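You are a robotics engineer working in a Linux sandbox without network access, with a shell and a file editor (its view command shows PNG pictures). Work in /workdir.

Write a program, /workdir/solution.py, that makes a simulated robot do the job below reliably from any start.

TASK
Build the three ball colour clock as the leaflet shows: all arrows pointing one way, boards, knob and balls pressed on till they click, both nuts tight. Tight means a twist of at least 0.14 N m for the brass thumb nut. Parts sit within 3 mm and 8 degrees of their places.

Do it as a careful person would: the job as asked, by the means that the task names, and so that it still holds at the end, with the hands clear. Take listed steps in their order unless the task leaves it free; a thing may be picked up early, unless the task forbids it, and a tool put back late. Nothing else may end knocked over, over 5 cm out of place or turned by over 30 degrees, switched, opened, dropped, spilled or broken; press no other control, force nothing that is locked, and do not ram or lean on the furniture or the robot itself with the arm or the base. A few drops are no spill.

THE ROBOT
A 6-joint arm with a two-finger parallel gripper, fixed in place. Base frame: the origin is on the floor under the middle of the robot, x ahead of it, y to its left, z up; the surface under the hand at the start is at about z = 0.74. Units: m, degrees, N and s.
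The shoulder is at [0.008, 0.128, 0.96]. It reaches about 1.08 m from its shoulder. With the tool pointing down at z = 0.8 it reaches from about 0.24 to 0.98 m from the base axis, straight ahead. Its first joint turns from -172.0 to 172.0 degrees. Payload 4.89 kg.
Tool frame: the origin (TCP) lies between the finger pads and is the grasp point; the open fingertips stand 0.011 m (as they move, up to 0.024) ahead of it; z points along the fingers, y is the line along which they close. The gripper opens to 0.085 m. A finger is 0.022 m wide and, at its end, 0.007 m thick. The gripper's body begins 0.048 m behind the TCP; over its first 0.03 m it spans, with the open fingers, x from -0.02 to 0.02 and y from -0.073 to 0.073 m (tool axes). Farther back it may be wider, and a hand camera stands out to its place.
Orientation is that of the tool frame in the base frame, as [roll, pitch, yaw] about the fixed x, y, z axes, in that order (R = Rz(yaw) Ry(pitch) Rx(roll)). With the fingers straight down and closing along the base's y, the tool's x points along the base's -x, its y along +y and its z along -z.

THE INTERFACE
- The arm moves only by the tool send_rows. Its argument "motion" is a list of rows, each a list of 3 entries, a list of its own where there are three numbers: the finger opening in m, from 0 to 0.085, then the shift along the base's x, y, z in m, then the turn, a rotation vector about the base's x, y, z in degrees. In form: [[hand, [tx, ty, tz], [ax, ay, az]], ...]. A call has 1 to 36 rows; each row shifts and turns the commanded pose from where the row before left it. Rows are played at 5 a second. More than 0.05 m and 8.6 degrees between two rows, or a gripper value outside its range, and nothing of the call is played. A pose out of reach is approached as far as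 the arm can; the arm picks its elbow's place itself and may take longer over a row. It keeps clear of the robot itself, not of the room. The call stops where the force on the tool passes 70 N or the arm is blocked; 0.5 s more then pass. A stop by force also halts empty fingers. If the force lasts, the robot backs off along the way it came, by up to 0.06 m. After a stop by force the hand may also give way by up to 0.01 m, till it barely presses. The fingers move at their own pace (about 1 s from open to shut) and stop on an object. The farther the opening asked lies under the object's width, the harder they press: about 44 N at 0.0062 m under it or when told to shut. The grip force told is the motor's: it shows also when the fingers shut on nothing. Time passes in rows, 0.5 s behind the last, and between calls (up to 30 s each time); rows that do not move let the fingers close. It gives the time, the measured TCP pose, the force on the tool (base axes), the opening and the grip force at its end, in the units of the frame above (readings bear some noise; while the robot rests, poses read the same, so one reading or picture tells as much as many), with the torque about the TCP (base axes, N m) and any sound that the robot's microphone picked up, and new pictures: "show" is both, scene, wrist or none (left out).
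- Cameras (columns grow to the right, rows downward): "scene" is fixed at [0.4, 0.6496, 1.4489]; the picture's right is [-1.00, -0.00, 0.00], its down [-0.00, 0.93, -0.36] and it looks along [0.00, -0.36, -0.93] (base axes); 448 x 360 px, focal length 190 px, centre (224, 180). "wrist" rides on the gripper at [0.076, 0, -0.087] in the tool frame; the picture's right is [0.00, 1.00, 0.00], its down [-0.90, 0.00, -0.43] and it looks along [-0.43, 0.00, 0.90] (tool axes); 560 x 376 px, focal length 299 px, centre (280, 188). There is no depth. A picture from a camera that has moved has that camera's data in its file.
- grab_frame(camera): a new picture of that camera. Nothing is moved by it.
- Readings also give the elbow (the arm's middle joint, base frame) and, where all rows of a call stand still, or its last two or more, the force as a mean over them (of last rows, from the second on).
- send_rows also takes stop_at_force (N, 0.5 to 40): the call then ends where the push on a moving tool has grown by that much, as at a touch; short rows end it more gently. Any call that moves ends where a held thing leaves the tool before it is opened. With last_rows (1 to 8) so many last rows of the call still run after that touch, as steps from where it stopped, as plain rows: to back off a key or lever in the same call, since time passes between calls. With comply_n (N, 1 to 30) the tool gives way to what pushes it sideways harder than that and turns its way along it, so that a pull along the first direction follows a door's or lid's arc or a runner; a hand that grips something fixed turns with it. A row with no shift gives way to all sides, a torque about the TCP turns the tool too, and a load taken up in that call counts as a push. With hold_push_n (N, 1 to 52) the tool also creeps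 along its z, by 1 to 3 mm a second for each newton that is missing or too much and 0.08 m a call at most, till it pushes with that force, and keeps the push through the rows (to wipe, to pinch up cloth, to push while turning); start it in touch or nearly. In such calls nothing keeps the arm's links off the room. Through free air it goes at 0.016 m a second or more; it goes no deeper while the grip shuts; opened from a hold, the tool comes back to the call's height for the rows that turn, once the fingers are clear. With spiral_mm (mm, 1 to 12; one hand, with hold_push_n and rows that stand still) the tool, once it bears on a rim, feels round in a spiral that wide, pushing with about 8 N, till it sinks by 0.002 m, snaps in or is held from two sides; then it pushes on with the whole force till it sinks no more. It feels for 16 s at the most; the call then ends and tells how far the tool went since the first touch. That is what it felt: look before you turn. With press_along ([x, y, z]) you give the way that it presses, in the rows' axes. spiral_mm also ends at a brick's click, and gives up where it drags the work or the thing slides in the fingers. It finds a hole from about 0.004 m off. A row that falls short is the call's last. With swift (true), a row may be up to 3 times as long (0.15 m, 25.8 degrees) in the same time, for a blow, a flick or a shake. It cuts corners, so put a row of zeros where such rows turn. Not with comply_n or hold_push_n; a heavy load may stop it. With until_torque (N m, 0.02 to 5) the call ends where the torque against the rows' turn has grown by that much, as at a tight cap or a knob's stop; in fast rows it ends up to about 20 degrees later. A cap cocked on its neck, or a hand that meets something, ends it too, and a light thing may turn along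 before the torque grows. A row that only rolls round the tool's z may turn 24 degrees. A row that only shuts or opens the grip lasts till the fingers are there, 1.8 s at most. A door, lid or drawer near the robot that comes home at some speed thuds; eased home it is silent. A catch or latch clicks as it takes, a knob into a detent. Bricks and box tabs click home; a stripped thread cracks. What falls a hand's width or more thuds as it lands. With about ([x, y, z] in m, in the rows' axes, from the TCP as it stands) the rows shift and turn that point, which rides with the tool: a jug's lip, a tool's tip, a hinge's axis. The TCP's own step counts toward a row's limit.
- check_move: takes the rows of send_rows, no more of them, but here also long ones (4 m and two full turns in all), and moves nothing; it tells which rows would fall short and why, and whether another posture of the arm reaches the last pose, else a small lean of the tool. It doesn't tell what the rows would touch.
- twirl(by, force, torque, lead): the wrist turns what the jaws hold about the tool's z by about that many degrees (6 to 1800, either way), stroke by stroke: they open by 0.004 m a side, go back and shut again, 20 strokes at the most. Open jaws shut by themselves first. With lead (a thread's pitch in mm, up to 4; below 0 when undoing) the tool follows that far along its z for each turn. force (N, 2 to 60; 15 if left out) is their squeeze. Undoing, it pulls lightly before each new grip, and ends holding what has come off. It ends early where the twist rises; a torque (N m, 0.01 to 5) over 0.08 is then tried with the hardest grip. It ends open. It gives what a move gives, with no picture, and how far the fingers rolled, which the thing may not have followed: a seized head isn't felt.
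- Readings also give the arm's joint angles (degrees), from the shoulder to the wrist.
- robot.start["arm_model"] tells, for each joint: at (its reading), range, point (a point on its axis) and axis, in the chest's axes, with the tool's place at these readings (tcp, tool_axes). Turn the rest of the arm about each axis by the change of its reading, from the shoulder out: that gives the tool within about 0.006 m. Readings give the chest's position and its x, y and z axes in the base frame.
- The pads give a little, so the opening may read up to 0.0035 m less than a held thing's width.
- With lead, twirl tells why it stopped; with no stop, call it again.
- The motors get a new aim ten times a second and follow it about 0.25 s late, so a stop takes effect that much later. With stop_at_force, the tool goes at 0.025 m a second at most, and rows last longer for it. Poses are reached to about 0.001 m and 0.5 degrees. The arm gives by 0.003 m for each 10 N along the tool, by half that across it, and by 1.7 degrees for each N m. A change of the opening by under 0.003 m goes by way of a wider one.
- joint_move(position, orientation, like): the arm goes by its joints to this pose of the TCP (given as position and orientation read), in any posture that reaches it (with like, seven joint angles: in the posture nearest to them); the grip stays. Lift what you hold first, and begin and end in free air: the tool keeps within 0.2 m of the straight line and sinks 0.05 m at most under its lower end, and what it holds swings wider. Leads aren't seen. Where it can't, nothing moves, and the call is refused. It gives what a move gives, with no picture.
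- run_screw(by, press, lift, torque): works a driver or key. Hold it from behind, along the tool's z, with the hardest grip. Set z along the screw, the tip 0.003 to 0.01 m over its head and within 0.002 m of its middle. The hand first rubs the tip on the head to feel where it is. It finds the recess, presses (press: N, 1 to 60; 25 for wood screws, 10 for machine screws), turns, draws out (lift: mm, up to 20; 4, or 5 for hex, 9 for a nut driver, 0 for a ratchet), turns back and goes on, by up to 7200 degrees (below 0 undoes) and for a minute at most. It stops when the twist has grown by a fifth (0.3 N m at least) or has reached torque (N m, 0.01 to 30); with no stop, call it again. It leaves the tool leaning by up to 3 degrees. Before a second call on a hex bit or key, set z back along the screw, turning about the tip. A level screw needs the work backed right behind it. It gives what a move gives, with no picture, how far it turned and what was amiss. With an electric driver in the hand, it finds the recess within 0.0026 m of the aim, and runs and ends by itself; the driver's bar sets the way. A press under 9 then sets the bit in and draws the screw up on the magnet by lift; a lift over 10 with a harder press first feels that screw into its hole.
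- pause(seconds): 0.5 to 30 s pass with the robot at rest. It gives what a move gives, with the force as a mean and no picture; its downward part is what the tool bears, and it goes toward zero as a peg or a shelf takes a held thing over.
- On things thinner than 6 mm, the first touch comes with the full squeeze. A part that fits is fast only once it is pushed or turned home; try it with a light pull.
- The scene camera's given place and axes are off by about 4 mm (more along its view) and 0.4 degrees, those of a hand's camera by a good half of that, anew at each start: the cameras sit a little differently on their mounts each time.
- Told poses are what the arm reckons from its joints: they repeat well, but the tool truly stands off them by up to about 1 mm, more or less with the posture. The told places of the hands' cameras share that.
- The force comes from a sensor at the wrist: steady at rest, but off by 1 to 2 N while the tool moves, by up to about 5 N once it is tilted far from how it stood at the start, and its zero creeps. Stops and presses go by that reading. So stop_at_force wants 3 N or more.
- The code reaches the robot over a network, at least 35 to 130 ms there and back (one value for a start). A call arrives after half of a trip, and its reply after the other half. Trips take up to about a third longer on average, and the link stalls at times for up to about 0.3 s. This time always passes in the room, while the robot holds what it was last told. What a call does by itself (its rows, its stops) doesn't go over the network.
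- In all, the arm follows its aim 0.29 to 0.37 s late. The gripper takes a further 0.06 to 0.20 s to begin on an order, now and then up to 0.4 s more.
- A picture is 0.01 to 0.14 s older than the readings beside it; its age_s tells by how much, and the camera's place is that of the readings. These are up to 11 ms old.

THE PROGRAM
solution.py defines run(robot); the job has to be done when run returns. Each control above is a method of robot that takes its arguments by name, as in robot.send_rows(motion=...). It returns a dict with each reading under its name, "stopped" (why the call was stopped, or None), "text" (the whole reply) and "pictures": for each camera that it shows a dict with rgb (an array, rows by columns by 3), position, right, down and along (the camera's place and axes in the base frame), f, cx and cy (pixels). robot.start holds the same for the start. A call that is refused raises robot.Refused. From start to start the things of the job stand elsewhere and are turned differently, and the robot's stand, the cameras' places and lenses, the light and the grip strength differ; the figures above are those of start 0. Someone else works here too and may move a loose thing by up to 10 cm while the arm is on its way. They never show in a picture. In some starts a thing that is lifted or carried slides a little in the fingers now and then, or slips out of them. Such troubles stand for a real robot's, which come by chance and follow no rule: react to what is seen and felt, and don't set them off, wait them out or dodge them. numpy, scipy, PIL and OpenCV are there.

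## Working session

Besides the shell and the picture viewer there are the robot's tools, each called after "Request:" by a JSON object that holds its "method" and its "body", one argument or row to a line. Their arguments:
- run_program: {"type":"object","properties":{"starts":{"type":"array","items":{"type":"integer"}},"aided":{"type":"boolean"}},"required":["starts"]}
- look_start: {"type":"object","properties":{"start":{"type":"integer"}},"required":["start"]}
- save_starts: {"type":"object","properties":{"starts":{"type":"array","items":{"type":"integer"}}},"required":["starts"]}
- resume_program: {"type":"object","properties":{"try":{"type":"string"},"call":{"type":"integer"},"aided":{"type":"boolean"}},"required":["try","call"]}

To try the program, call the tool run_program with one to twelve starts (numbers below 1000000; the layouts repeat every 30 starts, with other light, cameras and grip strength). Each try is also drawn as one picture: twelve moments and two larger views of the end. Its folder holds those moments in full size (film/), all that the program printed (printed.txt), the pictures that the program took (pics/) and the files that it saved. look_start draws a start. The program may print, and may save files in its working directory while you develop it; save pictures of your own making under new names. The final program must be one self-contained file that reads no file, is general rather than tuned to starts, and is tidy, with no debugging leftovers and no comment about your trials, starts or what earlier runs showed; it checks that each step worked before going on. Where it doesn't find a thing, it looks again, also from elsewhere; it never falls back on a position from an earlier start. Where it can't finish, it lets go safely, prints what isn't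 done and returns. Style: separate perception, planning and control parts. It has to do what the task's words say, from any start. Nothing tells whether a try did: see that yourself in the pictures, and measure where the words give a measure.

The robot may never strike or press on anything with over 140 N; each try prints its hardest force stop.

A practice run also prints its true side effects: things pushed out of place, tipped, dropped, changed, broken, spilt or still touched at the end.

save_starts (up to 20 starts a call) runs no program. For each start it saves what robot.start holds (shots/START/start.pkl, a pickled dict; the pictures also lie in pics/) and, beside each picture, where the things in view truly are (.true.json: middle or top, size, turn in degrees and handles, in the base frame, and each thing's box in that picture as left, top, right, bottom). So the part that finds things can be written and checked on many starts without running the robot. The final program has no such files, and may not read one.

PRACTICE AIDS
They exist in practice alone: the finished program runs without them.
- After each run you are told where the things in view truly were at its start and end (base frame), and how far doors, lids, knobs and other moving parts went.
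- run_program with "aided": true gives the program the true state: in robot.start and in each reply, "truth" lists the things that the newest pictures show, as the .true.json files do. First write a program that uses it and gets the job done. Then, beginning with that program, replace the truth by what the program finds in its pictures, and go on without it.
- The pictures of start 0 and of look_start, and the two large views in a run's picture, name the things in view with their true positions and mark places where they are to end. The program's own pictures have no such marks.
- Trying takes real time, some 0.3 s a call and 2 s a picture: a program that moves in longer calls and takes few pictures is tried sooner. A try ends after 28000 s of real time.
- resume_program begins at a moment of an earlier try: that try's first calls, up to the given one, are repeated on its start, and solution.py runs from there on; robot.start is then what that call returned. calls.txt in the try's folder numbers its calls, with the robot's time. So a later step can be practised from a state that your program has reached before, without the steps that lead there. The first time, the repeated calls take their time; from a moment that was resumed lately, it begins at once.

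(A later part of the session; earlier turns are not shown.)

```bash
cd /workdir; cat src/n_job.py
```

```text
# ======================================================================== the job

SEEN = 0.43


class Stuck(Exception):
    """A part is on its seat but won't come home; trying again would only do harm."""


class Placing:
    """A part that has gone onto its seat: its turn there, the clicks heard before, and whether it felt fast."""

    def __init__(self, stance, clicks):
        self.stance, self.clicks, self.fast = stance, clicks, False


def persevere(name, action, recover, attempts=8):
    """Tries an action, putting things right after each failure; tells whether it got through."""
    for attempt in range(attempts):
        try:
            if attempt:
                recover()
            action()
            return True
        except Stuck as stuck:
            print("%s: %s" % (name, stuck))
            break
        except Exception as trouble:
            print("%s: %s" % (name, trouble))
            if not isinstance(trouble, Trouble): import traceback; log(traceback.format_exc()[-700:])  #D
    return False


class Job:
    """Follows the leaflet, checks each step before going on, and strikes it off the list of steps that are left."""

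    def __init__(self, arm, bench, left):
        self.arm, self.bench, self.left = arm, bench, left
        ways = Ways(bench, arm.reach, arm.balked)
        self.eyes, self.planner = Eyes(arm, ways), Planner(ways)
        self.hands = Hands(arm, self.eyes, self.planner)
        self.placed = self.lost = None

    def make_room(self, thing):
        """Moves a part that can't be taken squarely to a free place, or else moves its nearest neighbour."""
        thing.merit = 0.0
        if thing.kind not in ("bar", "blue", "ball"):
            lump, loose = thing.lump(), self.bench.loose
            loose[loose.index(thing)] = lump
            grasp = self.planner.plan(lump, None, self.arm.pose)
            if grasp:
                self.hands.pick(lump, grasp)
                self.hands.park()
                return
            loose[loose.index(lump)] = thing
        beside = [t for t in self.bench.near(thing.middle, 0.05 + thing.shape.size[0] / 2) if t in self.bench.loose]
        for other in sorted(beside, key=lambda t: gap(t.middle, thing.middle))[1:]:
            other = other in self.bench.loose and self.eyes.inspect(other)
            grasp = other and self.planner.plan(other, None, self.arm.pose)
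            if grasp:
                self.hands.pick(other, grasp)
                self.hands.park()
                return
        raise Trouble("there is no way to take the part")

    def take(self, step):
        """Gets a step's part into the hand as its seat needs it, turning it over on the mat if need be."""
        for _ in range(8):
            thing = self.eyes.find(step.kind)
            grasp = self.planner.plan(thing, step, self.arm.pose)
            if grasp is None:
                log("  no grasp at", self.bench.mat.local(thing.middle))  #D
                self.make_room(thing)
                continue
            log("  grasp", "direct" if grasp.direct else "staged", "pitch", grasp.pitch, "off", grasp.offset, "cost", round(grasp.cost, 2), "margin", round((grasp.opening - grasp.width) * 500, 1), "at", self.bench.mat.local(thing.middle))  #D
            self.hands.pick(thing, grasp)
            if grasp.direct and self.planner.seating(self.arm.held, grasp.width, step, -0.5 * MM):
                return
            self.hands.park()
        raise Trouble("the part doesn't come upright")

    def confirm(self, step):
        """Looks whether the part just placed is in its place, and helps it home if need be."""
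        bench, placed = self.bench, self.placed
        for attempt in range(4):
            found = self.eyes.measure(step, placed.stance)
            seated = Thing(step.kind, bench.seat(step) @ placed.stance)
            fast = self.arm.clicks > placed.clicks if step.clicks else placed.fast
            aside, height, turned = misplacement(found, seated)
            log("  measured", aside * 1000, height * 1000, turned, round(found.merit, 2), "fast", fast, against_truth(self.arm, found))  #D
            seen = found.merit > SEEN
            home = seen and aside < 0.0025 and abs(height) < 0.002 and turned < 7
            if fast and (home or step.clicks):
                bench.fitted.append(seated.at(bench.base.inverse() @ (found if home else seated).pose))
                self.placed = self.eyes.memory = None
                return
            if not seen and attempt == 0:
                continue
            if not seen or aside > 0.004 or height > step.entry:
                bench.loose += [found] * seen
                self.placed, self.lost = None, found
                raise Trouble("the part isn't on its seat")
            placed.fast = self.hands.refasten(step, found)
        raise Stuck("the part doesn't come home")

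    def fit(self, step):
        """Puts one part on, or goes on with the one that is already on its seat."""
        log(step.name, "t =", self.arm.reply["time"], "call", self.arm.robot.calls); keep_state(self)  #D
        if self.eyes.memory is None:
            self.eyes.remember()
        if self.placed is None:
            self.take(step)
            clicks = self.arm.clicks
            self.placed = Placing(self.hands.enter(step), clicks)
            self.placed.fast = self.hands.fasten(step, clicks)
        self.confirm(step)

    def review(self):
        """Looks at the whole clock; the step of a part that has come off is to be done again."""
        bench, eyes = self.bench, self.eyes
        eyes.remember()
        view = eyes.memory[0]
        if not eyes.track([view]):
            eyes.regain_base()
        doubted = [i for i, thing in enumerate(bench.clock()[1:]) if is_missing(view, bench, thing)]
        gone = [i for i in doubted if eyes.measure(LEAFLET[i], Pose()).merit < SEEN]
        log("review", doubted, gone)  #D
        self.left += [LEAFLET[i] for i in gone]
        bench.fitted = [part for i, part in enumerate(bench.fitted) if i not in gone]

    def recover(self):
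        """Gets the hand empty and clear, and looks for a part that it has lost."""
        arm, hands = self.arm, self.hands
        if self.placed is not None:
            hands.release()
        elif hands.holds() and "left the tool" not in arm.stopped:
            arm.rise(0.015 * Z)
            hands.park()
        elif arm.held:
            self.lost = arm.part()
            hands.release()
        elif arm.opening < WIDE:
            hands.withdraw()
        elif arm.stopped:
            arm.rise(0.03 * Z)
        lost, self.lost = self.lost, None
        if lost:
            self.eyes.trace(lost.kind, lost.middle)

    def stand_clear(self):
        """Puts down what the hand holds, and lifts the hand away."""
        if not persevere("putting down", self.recover, lambda: None, 2) and self.arm.held:
            self.arm.push(0.15, TOUCH, 0.003)
            self.hands.release()
        self.arm.rise(0.08 * Z)

    def work(self):
        """Does the steps that are left, in their order; tells whether it got through."""
        while self.left and persevere(self.left[0].name, lambda: self.fit(self.left[0]), self.recover):
            del self.left[0]
        return not self.left

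    def build(self, scene):
        if persevere("looking round", lambda: self.eyes.explore(scene), self.recover, 3) and self.work():
            persevere("last look", self.review, self.recover, 2)
            self.work()
        self.stand_clear()


def run(robot):
    arm, scene, left = Arm(robot), View(robot.start["pictures"]["scene"]), list(LEAFLET)
    try:
        Job(arm, find_bench(arm, scene), left).build(scene)
    except Trouble as trouble:
        print(trouble)
    print("Not done: " + ", ".join(step.name for step in left) if left else "The clock is built.")
```

```bash
cd /workdir; cat src/g_bench.py; cat dev/lg.sh; for s in 154 165 156; do echo == $s; tail -40 runs/029_start$s/log.txt | cut -c1-260; done
```

```text
# ======================================================================== planning: the bench and the hand

class Thing:
    """Something on the bench or in the hand. The merit tells how well the pictures bear it out.

    A ball's hole is taken to lie at its -z; if it doesn't, unseen holds the directions where it may still be.
    """

    def __init__(self, kind, pose, shape=None, merit=1.0, unseen=None):
        self.kind, self.pose, self.shape, self.merit = kind, pose, shape or SHAPES[kind], merit
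        self.unseen = unseen

    def at(self, pose):
        return Thing(self.kind, pose, self.shape, self.merit, self.unseen)

    @property
    def middle(self):
        return self.pose(self.shape.middle)

    @property
    def vague(self):
        return self.shape is not SHAPES[self.kind]

    def lump(self):
        """The thing as an upright drum that would hold it, for taking it in whatever way there is room."""
        skin = self.pose(self.shape.skin)
        low, across = skin[:, 2].min(), 2 * np.linalg.norm((skin - self.middle)[:, :2], axis=1).max()
        drum = Drum(0, 0, across / MM, 0, np.ptp(skin[:, 2]) / MM, GROUND)
        return Thing(self.kind, flat_pose([*self.middle[:2], low]), Shape([drum], [], 1.0), self.merit)


def misplacement(thing, wanted):
    """How far a part is to the side of where it is wanted, how far over it, and by how much it is turned."""
    turned = angle(thing.pose.R[:, 2], wanted.pose.R[:, 2]) if thing.kind in ROUND else thing.pose.apart(wanted.pose)[1]
    return gap(thing.middle, wanted.middle), thing.middle[2] - wanted.middle[2], turned * (thing.kind != "ball")


class Bench:
    """What is known of the bench. The mat's axes: x along it, y away from the robot, the origin on the table."""

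    def __init__(self, mat):
        self.mat, self.leaflet, self.base = mat, None, None
        self.fitted, self.loose = [], []

    @property
    def table(self):
        return self.mat.p[2]

    def ground(self, point):
        on_mat = SLAB.distance(self.mat.local(point) * [1, 1, 0] + MM * Z) < 0
        return self.table + MAT_TOP * on_mat

    def over_base(self, point):
        return self.base is not None and bool((np.abs(self.base.local(point)[:2]) < [0.11, 0.063]).all())

    def floors(self, point):
        """The heights at which a part may lie about a point: the ground's, or those of the clock's broad faces."""
        if not self.over_base(point):
            return [self.ground(point)]
        eye = np.array([point[0], point[1], self.table + 5.0])
        around = np.stack(np.meshgrid(*[spread(-0.01, 0.01, 0.004)] * 2, -5.0), -1).reshape(-1, 3)
        depths = Group(self.clock()).cast(eye, unit(around), False)[0]
        heights, counts = np.unique(np.round(np.maximum(eye[2] - depths, self.ground(point)), 3), return_counts=True)
        return [heights[i] for i in np.argsort(-counts)[:2]]

    def sunk(self, thing):
        """How deep a thing would be in the table, the mat or the clock."""
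        solid = [Thing("slab", self.mat)] + self.clock() * self.over_base(thing.middle)
        if any(np.linalg.norm(part.middle - thing.middle) < 0.008 for part in solid[2:]):
            return np.inf
        return -self.distance(thing.pose(thing.shape.skin), solid).min()

    def clock(self):
        """The base and the parts on it."""
        if self.base is None:
            return []
        return [Thing("base", self.base)] + [Thing(part.kind, self.base @ part.pose) for part in self.fitted]

    def host(self, step):
        return next(thing for thing in self.clock() if thing.kind == step.host)

    def seat(self, step):
        return self.host(step).pose @ step.seat

    def missing(self, kind):
        """How many parts of a kind are still to go on."""
        return sum(step.kind == kind for step in LEAFLET) - sum(part.kind == kind for part in self.fitted)

    def small_kinds(self):
        return [kind for kind in SMALL if self.missing(kind)]

    def suspects(self, kind):
        """The loose things that may be of this kind: those taken for it, then those of which there are too many.

        One that lies on the clock comes first.
        """
        kinds = [thing.kind for thing in self.loose]
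        spare = [t for t in self.loose if t.kind != kind and kinds.count(t.kind) > self.missing(t.kind)]
        own = [t for t in self.loose if t.kind == kind]
        return sorted(own, key=lambda t: -t.merit - self.over_base(t.middle)) + sorted(spare, key=lambda t: t.merit)

    def fittings(self):
        """The rails and pegs on the mat."""
        return Thing("fittings", self.mat)

    def fixtures(self):
        behind = Thing("back", self.mat) if self.leaflet is None else Thing("leaflet", self.leaflet)
        return [Thing("mat", self.mat), Thing("wall", self.mat), behind]

    def things(self):
        return self.fixtures() + self.clock() + self.loose

    def near(self, point, radius):
        return [t for t in self.things() if t.shape.distance(t.pose.local([point]), 0.0)[0] < radius]

    def distance(self, points, things):
        found = points[..., 2] - self.table
        for thing in things:
            found = np.minimum(found, thing.shape.distance(thing.pose.local(points)))
        return found


@functools.lru_cache(64)
def hand_balls(opening):
    """The hand as balls in the tool's axes: their middles and radii."""
    half, tip = opening / 2, fingertip(opening)
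    rows = [(0.0, 7.0, 11.0), (5.0, 7.5, 11.0), (10.0, 8.0, 11.0), (15.0, 12.0, 11.0), (22.0, 14.0, 11.0),
            (30.0, 14.0, 11.0)]
    balls = [(x * MM, side * (half + y * MM), tip - back * MM, 0.0) for back, thick, wide in rows for side in (-1, 1)
             for x in np.linspace(-wide, wide, 6) for y in (0.0, thick)]
    for side, x in itertools.product((-1, 1), (-0.006, 0.006)):
        balls += [(x, side * (half + 0.011), tip - 0.045, 0.011), (x, side * (half / 2 + 0.036), tip - 0.060, 0.014),
                  (x, side * (half / 2 + 0.036), tip - 0.080, 0.015)]
    balls += [(0, y, -0.068, 0.021) for y in (-0.02, 0, 0.02)] + [(0, 0, -0.11, 0.043)]
    balls += [(*0.04 * level(a)[:2], z, 0.02) for a in range(0, 360, 36) for z in (-0.123, -0.148, -0.173, -0.2)]
    balls += [(0.082, y, -0.099, 0.024) for y in (-0.025, 0, 0.025)]
    return np.array(balls)[:, :3], np.array(balls)[:, 3]


def stacked(poses, points):
    """The same points at many poses."""
    return points @ np.array([pose.R.T for pose in poses]) + np.array([pose.p for pose in poses])[:, None]


#!/bin/sh
# lg.sh RUN_DIR_SUFFIX 'pattern' N  -> compact log from first match
grep -A$3 -m1 "$2" /workdir/runs/$1/log.txt | grep -v "  base \[\|last look\|! heard" | sed "s/\['chest axes[^']*', //; s/; the commanded pose.*//; s/  */ /g; s/ yaw 0//; s/np.float64//g" | cut -c1-${4:-170}
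== 154
  inspect spacer -> spacer 0.47 tilt 90 
  inspect spacer -> spacer 0.38 tilt 90 T: [112.1 -65.1  -9.8] yaw 0 tilt 0
  inspect spacer -> nut 0.27 tilt 90 
  inspect spacer -> spacer 0.32 tilt 89 
  inspect spacer -> knob 0.31 tilt 4 
  inspect spacer -> nut 0.29 tilt 90 
stock [('bar', 0.66, 3), ('spacer', 0.44, 95), ('knob', 0.31, 90), ('spacer', 0.67, 0), ('spacer', 0.77, 0), ('spacer', 0.32, 90), ('ball', 0.66, 0), ('ball', 0.65, 0), ('nut', 0.86, 0), ('nut', 0.87, 0), ('nut', 0.58, 95), ('nut', 0.52, 90), ('ball', 0.48, 0)
  inspect knob -> knob 0.0 tilt 90 
search [('bar', 0.66, 3), ('spacer', 0.44, 95), ('knob', 0.31, 90), ('spacer', 0.67, 0), ('spacer', 0.77, 0), ('spacer', 0.32, 90), ('ball', 0.66, 0), ('ball', 0.65, 0), ('nut', 0.86, 0), ('nut', 0.87, 0), ('nut', 0.58, 95), ('ball', 0.48, 0), ('nut', 0.5, 90)
  inspect knob -> knob 0.09 tilt 90 
search [('bar', 0.66, 3), ('spacer', 0.44, 95), ('knob', 0.31, 90), ('spacer', 0.67, 0), ('spacer', 0.77, 0), ('spacer', 0.32, 90), ('ball', 0.66, 0), ('ball', 0.65, 0), ('nut', 0.86, 0), ('nut', 0.87, 0), ('ball', 0.48, 0), ('nut', 0.32, 84), ('knob', 0.36, 7
  inspect knob -> knob 0.35 tilt 90 
  inspect knob -> knob 0.26 tilt 90 
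  inspect knob -> nut 0.28 tilt 90 
search [('bar', 0.66, 3), ('spacer', 0.44, 95), ('knob', 0.31, 90), ('spacer', 0.67, 0), ('spacer', 0.77, 0), ('spacer', 0.32, 90), ('ball', 0.66, 0), ('ball', 0.65, 0), ('nut', 0.86, 0), ('nut', 0.87, 0), ('ball', 0.48, 0), ('nut', 0.34, 86), ('knob', 0.43, 9
  inspect knob -> knob 0.14 tilt 92 
search [('bar', 0.66, 3), ('spacer', 0.44, 95), ('knob', 0.31, 90), ('spacer', 0.67, 0), ('spacer', 0.77, 0), ('spacer', 0.32, 90), ('ball', 0.66, 0), ('ball', 0.65, 0), ('nut', 0.86, 0), ('nut', 0.87, 0), ('ball', 0.48, 0), ('nut', 0.38, 88), ('knob', 0.31, 8
  inspect knob -> knob 0.29 tilt 87 
  inspect knob -> knob 0.26 tilt 87 T: [-20.7 -57.   -1.7] yaw 0 tilt 89
  inspect knob -> knob 0.28 tilt 132 
search [('bar', 0.66, 3), ('spacer', 0.67, 0), ('spacer', 0.77, 0), ('ball', 0.66, 0), ('ball', 0.65, 0), ('nut', 0.86, 0), ('nut', 0.87, 0), ('ball', 0.48, 0), ('nut', 0.38, 88), ('knob', 0.31, 86), ('spacer', 0.49, 88), ('nut', 0.45, 90), ('nut', 0.5, 94), (
  inspect knob -> nut 0.29 tilt 89 
  inspect knob -> nut 0.28 tilt 84 
  inspect knob -> knob 0.33 tilt 90 
search [('bar', 0.66, 3), ('spacer', 0.67, 0), ('spacer', 0.77, 0), ('ball', 0.66, 0), ('ball', 0.65, 0), ('nut', 0.86, 0), ('nut', 0.87, 0), ('ball', 0.48, 0), ('nut', 0.38, 88), ('spacer', 0.49, 88), ('nut', 0.45, 90), ('nut', 0.5, 94), ('nut', 0.45, 89), ('
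  inspect knob -> knob 0.04 tilt 90 
search [('bar', 0.66, 3), ('spacer', 0.67, 0), ('spacer', 0.77, 0), ('ball', 0.66, 0), ('ball', 0.65, 0), ('nut', 0.86, 0), ('nut', 0.87, 0), ('ball', 0.48, 0), ('nut', 0.38, 88), ('spacer', 0.49, 88), ('nut', 0.45, 90), ('nut', 0.5, 94), ('nut', 0.45, 89), ('
  inspect knob -> knob 0.28 tilt 93 
  inspect knob -> knob 0.2 tilt 92 
  inspect knob -> knob 0.32 tilt 90 
search [('bar', 0.66, 3), ('spacer', 0.67, 0), ('spacer', 0.77, 0), ('ball', 0.66, 0), ('ball', 0.65, 0), ('nut', 0.86, 0), ('nut', 0.87, 0), ('ball', 0.48, 0), ('nut', 0.38, 88), ('spacer', 0.49, 88), ('nut', 0.45, 90), ('nut', 0.5, 94), ('nut', 0.45, 89), ('
  inspect knob -> knob 0.23 tilt 85 
  inspect knob -> nut 0.34 tilt 92 
  inspect knob -> nut 0.23 tilt 90 
search [('bar', 0.66, 3), ('spacer', 0.67, 0), ('spacer', 0.77, 0), ('ball', 0.66, 0), ('ball', 0.65, 0), ('nut', 0.86, 0), ('nut', 0.87, 0), ('ball', 0.48, 0), ('nut', 0.38, 88), ('spacer', 0.49, 88), ('nut', 0.45, 90), ('nut', 0.5, 94), ('nut', 0.45, 89), ('
>>> knob: there is no place to look from
knob t = 3181.2 call 1130
>>> knob: there is no place to look from
>>> Not done: knob, left spacer, right spacer, bar, left nut, right nut, left ball, middle ball, right ball
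>>> cpu 852 calls 1131
== 165
  grasp direct pitch 0 off 0.0 cost 0.0 margin 6.0 at [ 0.04 -0.18  0.01]
  last look [-0.14 -0.24  0.   -0.   -0.01  0.  ] 0.89 91
  gripped 18.0 17.0 31.8 [0.4, -0.3, 0.9] [-0.6  -0.    0.19]
  held [-0.14  0.21 -0.04  0.23 -1.16  0.01] 0.87  w 18.0 T: [-0.6  0.3 -0.9] yaw 0 tilt 0
  DROP at base [  12.51 -124.     63.94]
>>> knob: the part slipped out of the fingers
  base [-0.28 -0.43 -0.01  0.01  0.01 -0.02] 0.8 2121
trace []
search [('bar', 0.61, 2), ('ball', 0.61, 0), ('ball', 0.63, 0), ('nut', 0.86, 0), ('ball', 0.65, 0), ('nut', 0.84, 0), ('spacer', 0.76, 1), ('spacer', 0.94, 5)]
knob t = 398.3 call 204
stock [('bar', 0.63, 1), ('ball', 0.55, 0), ('ball', 0.71, 0), ('nut', 0.87, 1), ('ball', 0.64, 0), ('nut', 0.86, 0), ('spacer', 0.76, 0), ('spacer', 0.79, 1)]
stock [('bar', 0.56, 3), ('spacer', 0.79, 0), ('spacer', 0.93, 5), ('ball', 0.38, 0), ('nut', 0.85, 0), ('knob', 0.33, 46), ('nut', 0.77, 0), ('ball', 0.68, 0), ('nut', 0.34, 38)]
  inspect knob -> ball 0.76 tilt 0 T: [-0.9  0.2 -1. ] yaw 0 tilt 0
>>> knob: no knob is to be found
knob t = 462.6 call 235
stock [('bar', 0.66, 0), ('ball', 0.55, 0), ('ball', 0.7, 0), ('nut', 0.85, 0), ('ball', 0.58, 0), ('nut', 0.8, 0), ('spacer', 0.79, 0), ('spacer', 0.77, 0)]
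stock [('bar', 0.55, 7), ('spacer', 0.78, 0), ('spacer', 0.94, 4), ('ball', 0.7, 0), ('nut', 0.88, 0), ('nut', 0.84, 0), ('ball', 0.71, 0), ('ball', 0.65, 0)]
>>> knob: no knob is to be found
knob t = 514.0 call 262
stock [('bar', 0.71, 1), ('ball', 0.71, 0), ('ball', 0.6, 0), ('nut', 0.82, 0), ('ball', 0.68, 0), ('nut', 0.87, 0), ('spacer', 0.7, 0), ('spacer', 0.73, 0)]
stock [('bar', 0.57, 3), ('spacer', 0.79, 0), ('spacer', 0.94, 5), ('ball', 0.7, 0), ('nut', 0.87, 0), ('ball', 0.67, 0), ('nut', 0.84, 0), ('ball', 0.72, 0)]
>>> knob: no knob is to be found
knob t = 577.3 call 290
stock [('bar', 0.71, 0), ('ball', 0.7, 0), ('ball', 0.59, 0), ('nut', 0.79, 0), ('ball', 0.66, 0), ('nut', 0.84, 3), ('spacer', 0.75, 0), ('spacer', 0.75, 0)]
stock [('bar', 0.57, 12), ('spacer', 0.76, 0), ('spacer', 0.94, 4), ('ball', 0.71, 0), ('nut', 0.87, 0), ('ball', 0.67, 0), ('nut', 0.85, 0), ('ball', 0.71, 0)]
>>> knob: no knob is to be found
knob t = 636.5 call 318
stock [('bar', 0.63, 0), ('ball', 0.66, 0), ('ball', 0.56, 0), ('nut', 0.79, 0), ('ball', 0.63, 0), ('nut', 0.79, 0), ('spacer', 0.76, 0), ('spacer', 0.76, 0)]
stock [('bar', 0.57, 12), ('spacer', 0.77, 0), ('spacer', 0.94, 5), ('ball', 0.7, 0), ('nut', 0.86, 0), ('ball', 0.68, 0), ('nut', 0.8, 0), ('ball', 0.69, 0)]
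>>> knob: no knob is to be found
knob t = 682.6 call 344
stock [('bar', 0.65, 1), ('ball', 0.65, 0), ('ball', 0.55, 0), ('nut', 0.77, 0), ('ball', 0.62, 0), ('nut', 0.81, 0), ('spacer', 0.82, 1), ('spacer', 0.74, 0)]
stock [('bar', 0.53, 4), ('spacer', 0.78, 1), ('spacer', 0.94, 5), ('ball', 0.68, 0), ('nut', 0.88, 0), ('ball', 0.7, 0), ('nut', 0.78, 0), ('ball', 0.7, 0)]
>>> knob: no knob is to be found
knob t = 746.9 call 372
stock [('bar', 0.62, 0), ('ball', 0.65, 0), ('ball', 0.56, 0), ('nut', 0.81, 0), ('ball', 0.64, 0), ('nut', 0.82, 0), ('spacer', 0.8, 0), ('spacer', 0.75, 0)]
stock [('bar', 0.56, 3), ('spacer', 0.8, 0), ('spacer', 0.94, 4), ('ball', 0.36, 0), ('nut', 0.88, 0), ('ball', 0.66, 0), ('nut', 0.81, 0), ('ball', 0.7, 0)]
>>> knob: no knob is to be found
>>> Not done: knob, left spacer, right spacer, bar, left nut, right nut, left ball, middle ball, right ball
>>> cpu 115 calls 399
== 156
  inspect spacer -> spacer 0.74 tilt 1 T: [-0.5 -0.9 -0.8] yaw 0 tilt 0
  grasp direct pitch 0 off 0.0 cost 0.02 margin 6.0 at [ 0.   -0.18  0.01]
  last look [-0.1   0.27  0.    0.   -0.02  0.  ] 0.88 123
  gripped 14.0 15.1 21.4 [-0.3, -0.4, 1.0] [ 0.06 -0.    1.  ]
  held [-0.99 -0.14 -0.11 -0.14 -0.54 -0.  ] 0.43  w 14.0 T: [-0.1 -0.8 -1.1] yaw 0 tilt 0
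  DROP at base [  32.88 -147.96   65.5 ]
>>> right spacer: the part slipped out of the fingers
  base [ 0.28 -0.    0.01  0.    0.01  0.13] 0.81 2144
trace []
search [('bar', 0.63, 1), ('ball', 0.63, 0), ('ball', 0.58, 0), ('ball', 0.59, 0), ('nut', 0.8, 0), ('nut', 0.74, 0)]
right spacer t = 969.7 call 448
stock [('bar', 0.61, 5), ('nut', 0.85, 2), ('ball', 0.63, 0), ('ball', 0.77, 0), ('nut', 0.79, 1), ('ball', 0.76, 0)]
stock [('bar', 0.64, 1), ('ball', 0.67, 0), ('ball', 0.61, 0), ('ball', 0.58, 0), ('nut', 0.83, 0), ('nut', 0.72, 0)]
>>> right spacer: no spacer is to be found
right spacer t = 1011.0 call 474
stock [('bar', 0.55, 3), ('nut', 0.86, 4), ('ball', 0.66, 0), ('ball', 0.69, 0), ('ball', 0.65, 0), ('nut', 0.87, 0)]
stock [('bar', 0.61, 0), ('ball', 0.62, 0), ('ball', 0.6, 0), ('ball', 0.63, 0), ('nut', 0.83, 0), ('nut', 0.76, 0)]
>>> right spacer: no spacer is to be found
right spacer t = 1064.1 call 501
stock [('bar', 0.55, 4), ('nut', 0.84, 0), ('ball', 0.62, 0), ('ball', 0.69, 0), ('ball', 0.65, 0), ('nut', 0.74, 4)]
stock [('bar', 0.62, 1), ('ball', 0.67, 0), ('ball', 0.62, 0), ('ball', 0.61, 0), ('nut', 0.89, 0), ('nut', 0.79, 0)]
>>> right spacer: no spacer is to be found
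right spacer t = 1127.8 call 529
stock [('bar', 0.56, 9), ('nut', 0.71, 0), ('ball', 0.61, 0), ('ball', 0.66, 0), ('nut', 0.74, 0), ('ball', 0.68, 0)]
stock [('bar', 0.6, 1), ('ball', 0.67, 0), ('ball', 0.61, 0), ('ball', 0.61, 0), ('nut', 0.84, 0), ('nut', 0.8, 9)]
>>> right spacer: no spacer is to be found
right spacer t = 1182.9 call 556
stock [('bar', 0.53, 3), ('nut', 0.82, 0), ('ball', 0.67, 0), ('ball', 0.67, 0), ('ball', 0.67, 0), ('nut', 0.75, 3)]
stock [('bar', 0.62, 1), ('ball', 0.63, 0), ('ball', 0.61, 0), ('ball', 0.64, 0), ('nut', 0.85, 2), ('nut', 0.79, 0)]
>>> right spacer: no spacer is to be found
right spacer t = 1234.8 call 583
stock [('bar', 0.58, 3), ('nut', 0.81, 2), ('ball', 0.6, 0), ('ball', 0.71, 0), ('nut', 0.73, 0), ('ball', 0.71, 0)]
stock [('bar', 0.62, 0), ('ball', 0.63, 0), ('ball', 0.58, 0), ('ball', 0.59, 0), ('nut', 0.85, 0), ('nut', 0.79, 0)]
>>> right spacer: no spacer is to be found
right spacer t = 1294.3 call 611
stock [('bar', 0.59, 3), ('nut', 0.83, 1), ('ball', 0.62, 0), ('ball', 0.65, 0), ('nut', 0.8, 4), ('ball', 0.66, 0)]
stock [('bar', 0.59, 1), ('ball', 0.63, 0), ('ball', 0.58, 0), ('ball', 0.64, 0), ('nut', 0.83, 0), ('nut', 0.76, 0)]
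>>> right spacer: no spacer is to be found
>>> Not done: right spacer, bar, left nut, right nut, left ball, middle ball, right ball
>>> cpu 171 calls 640
```

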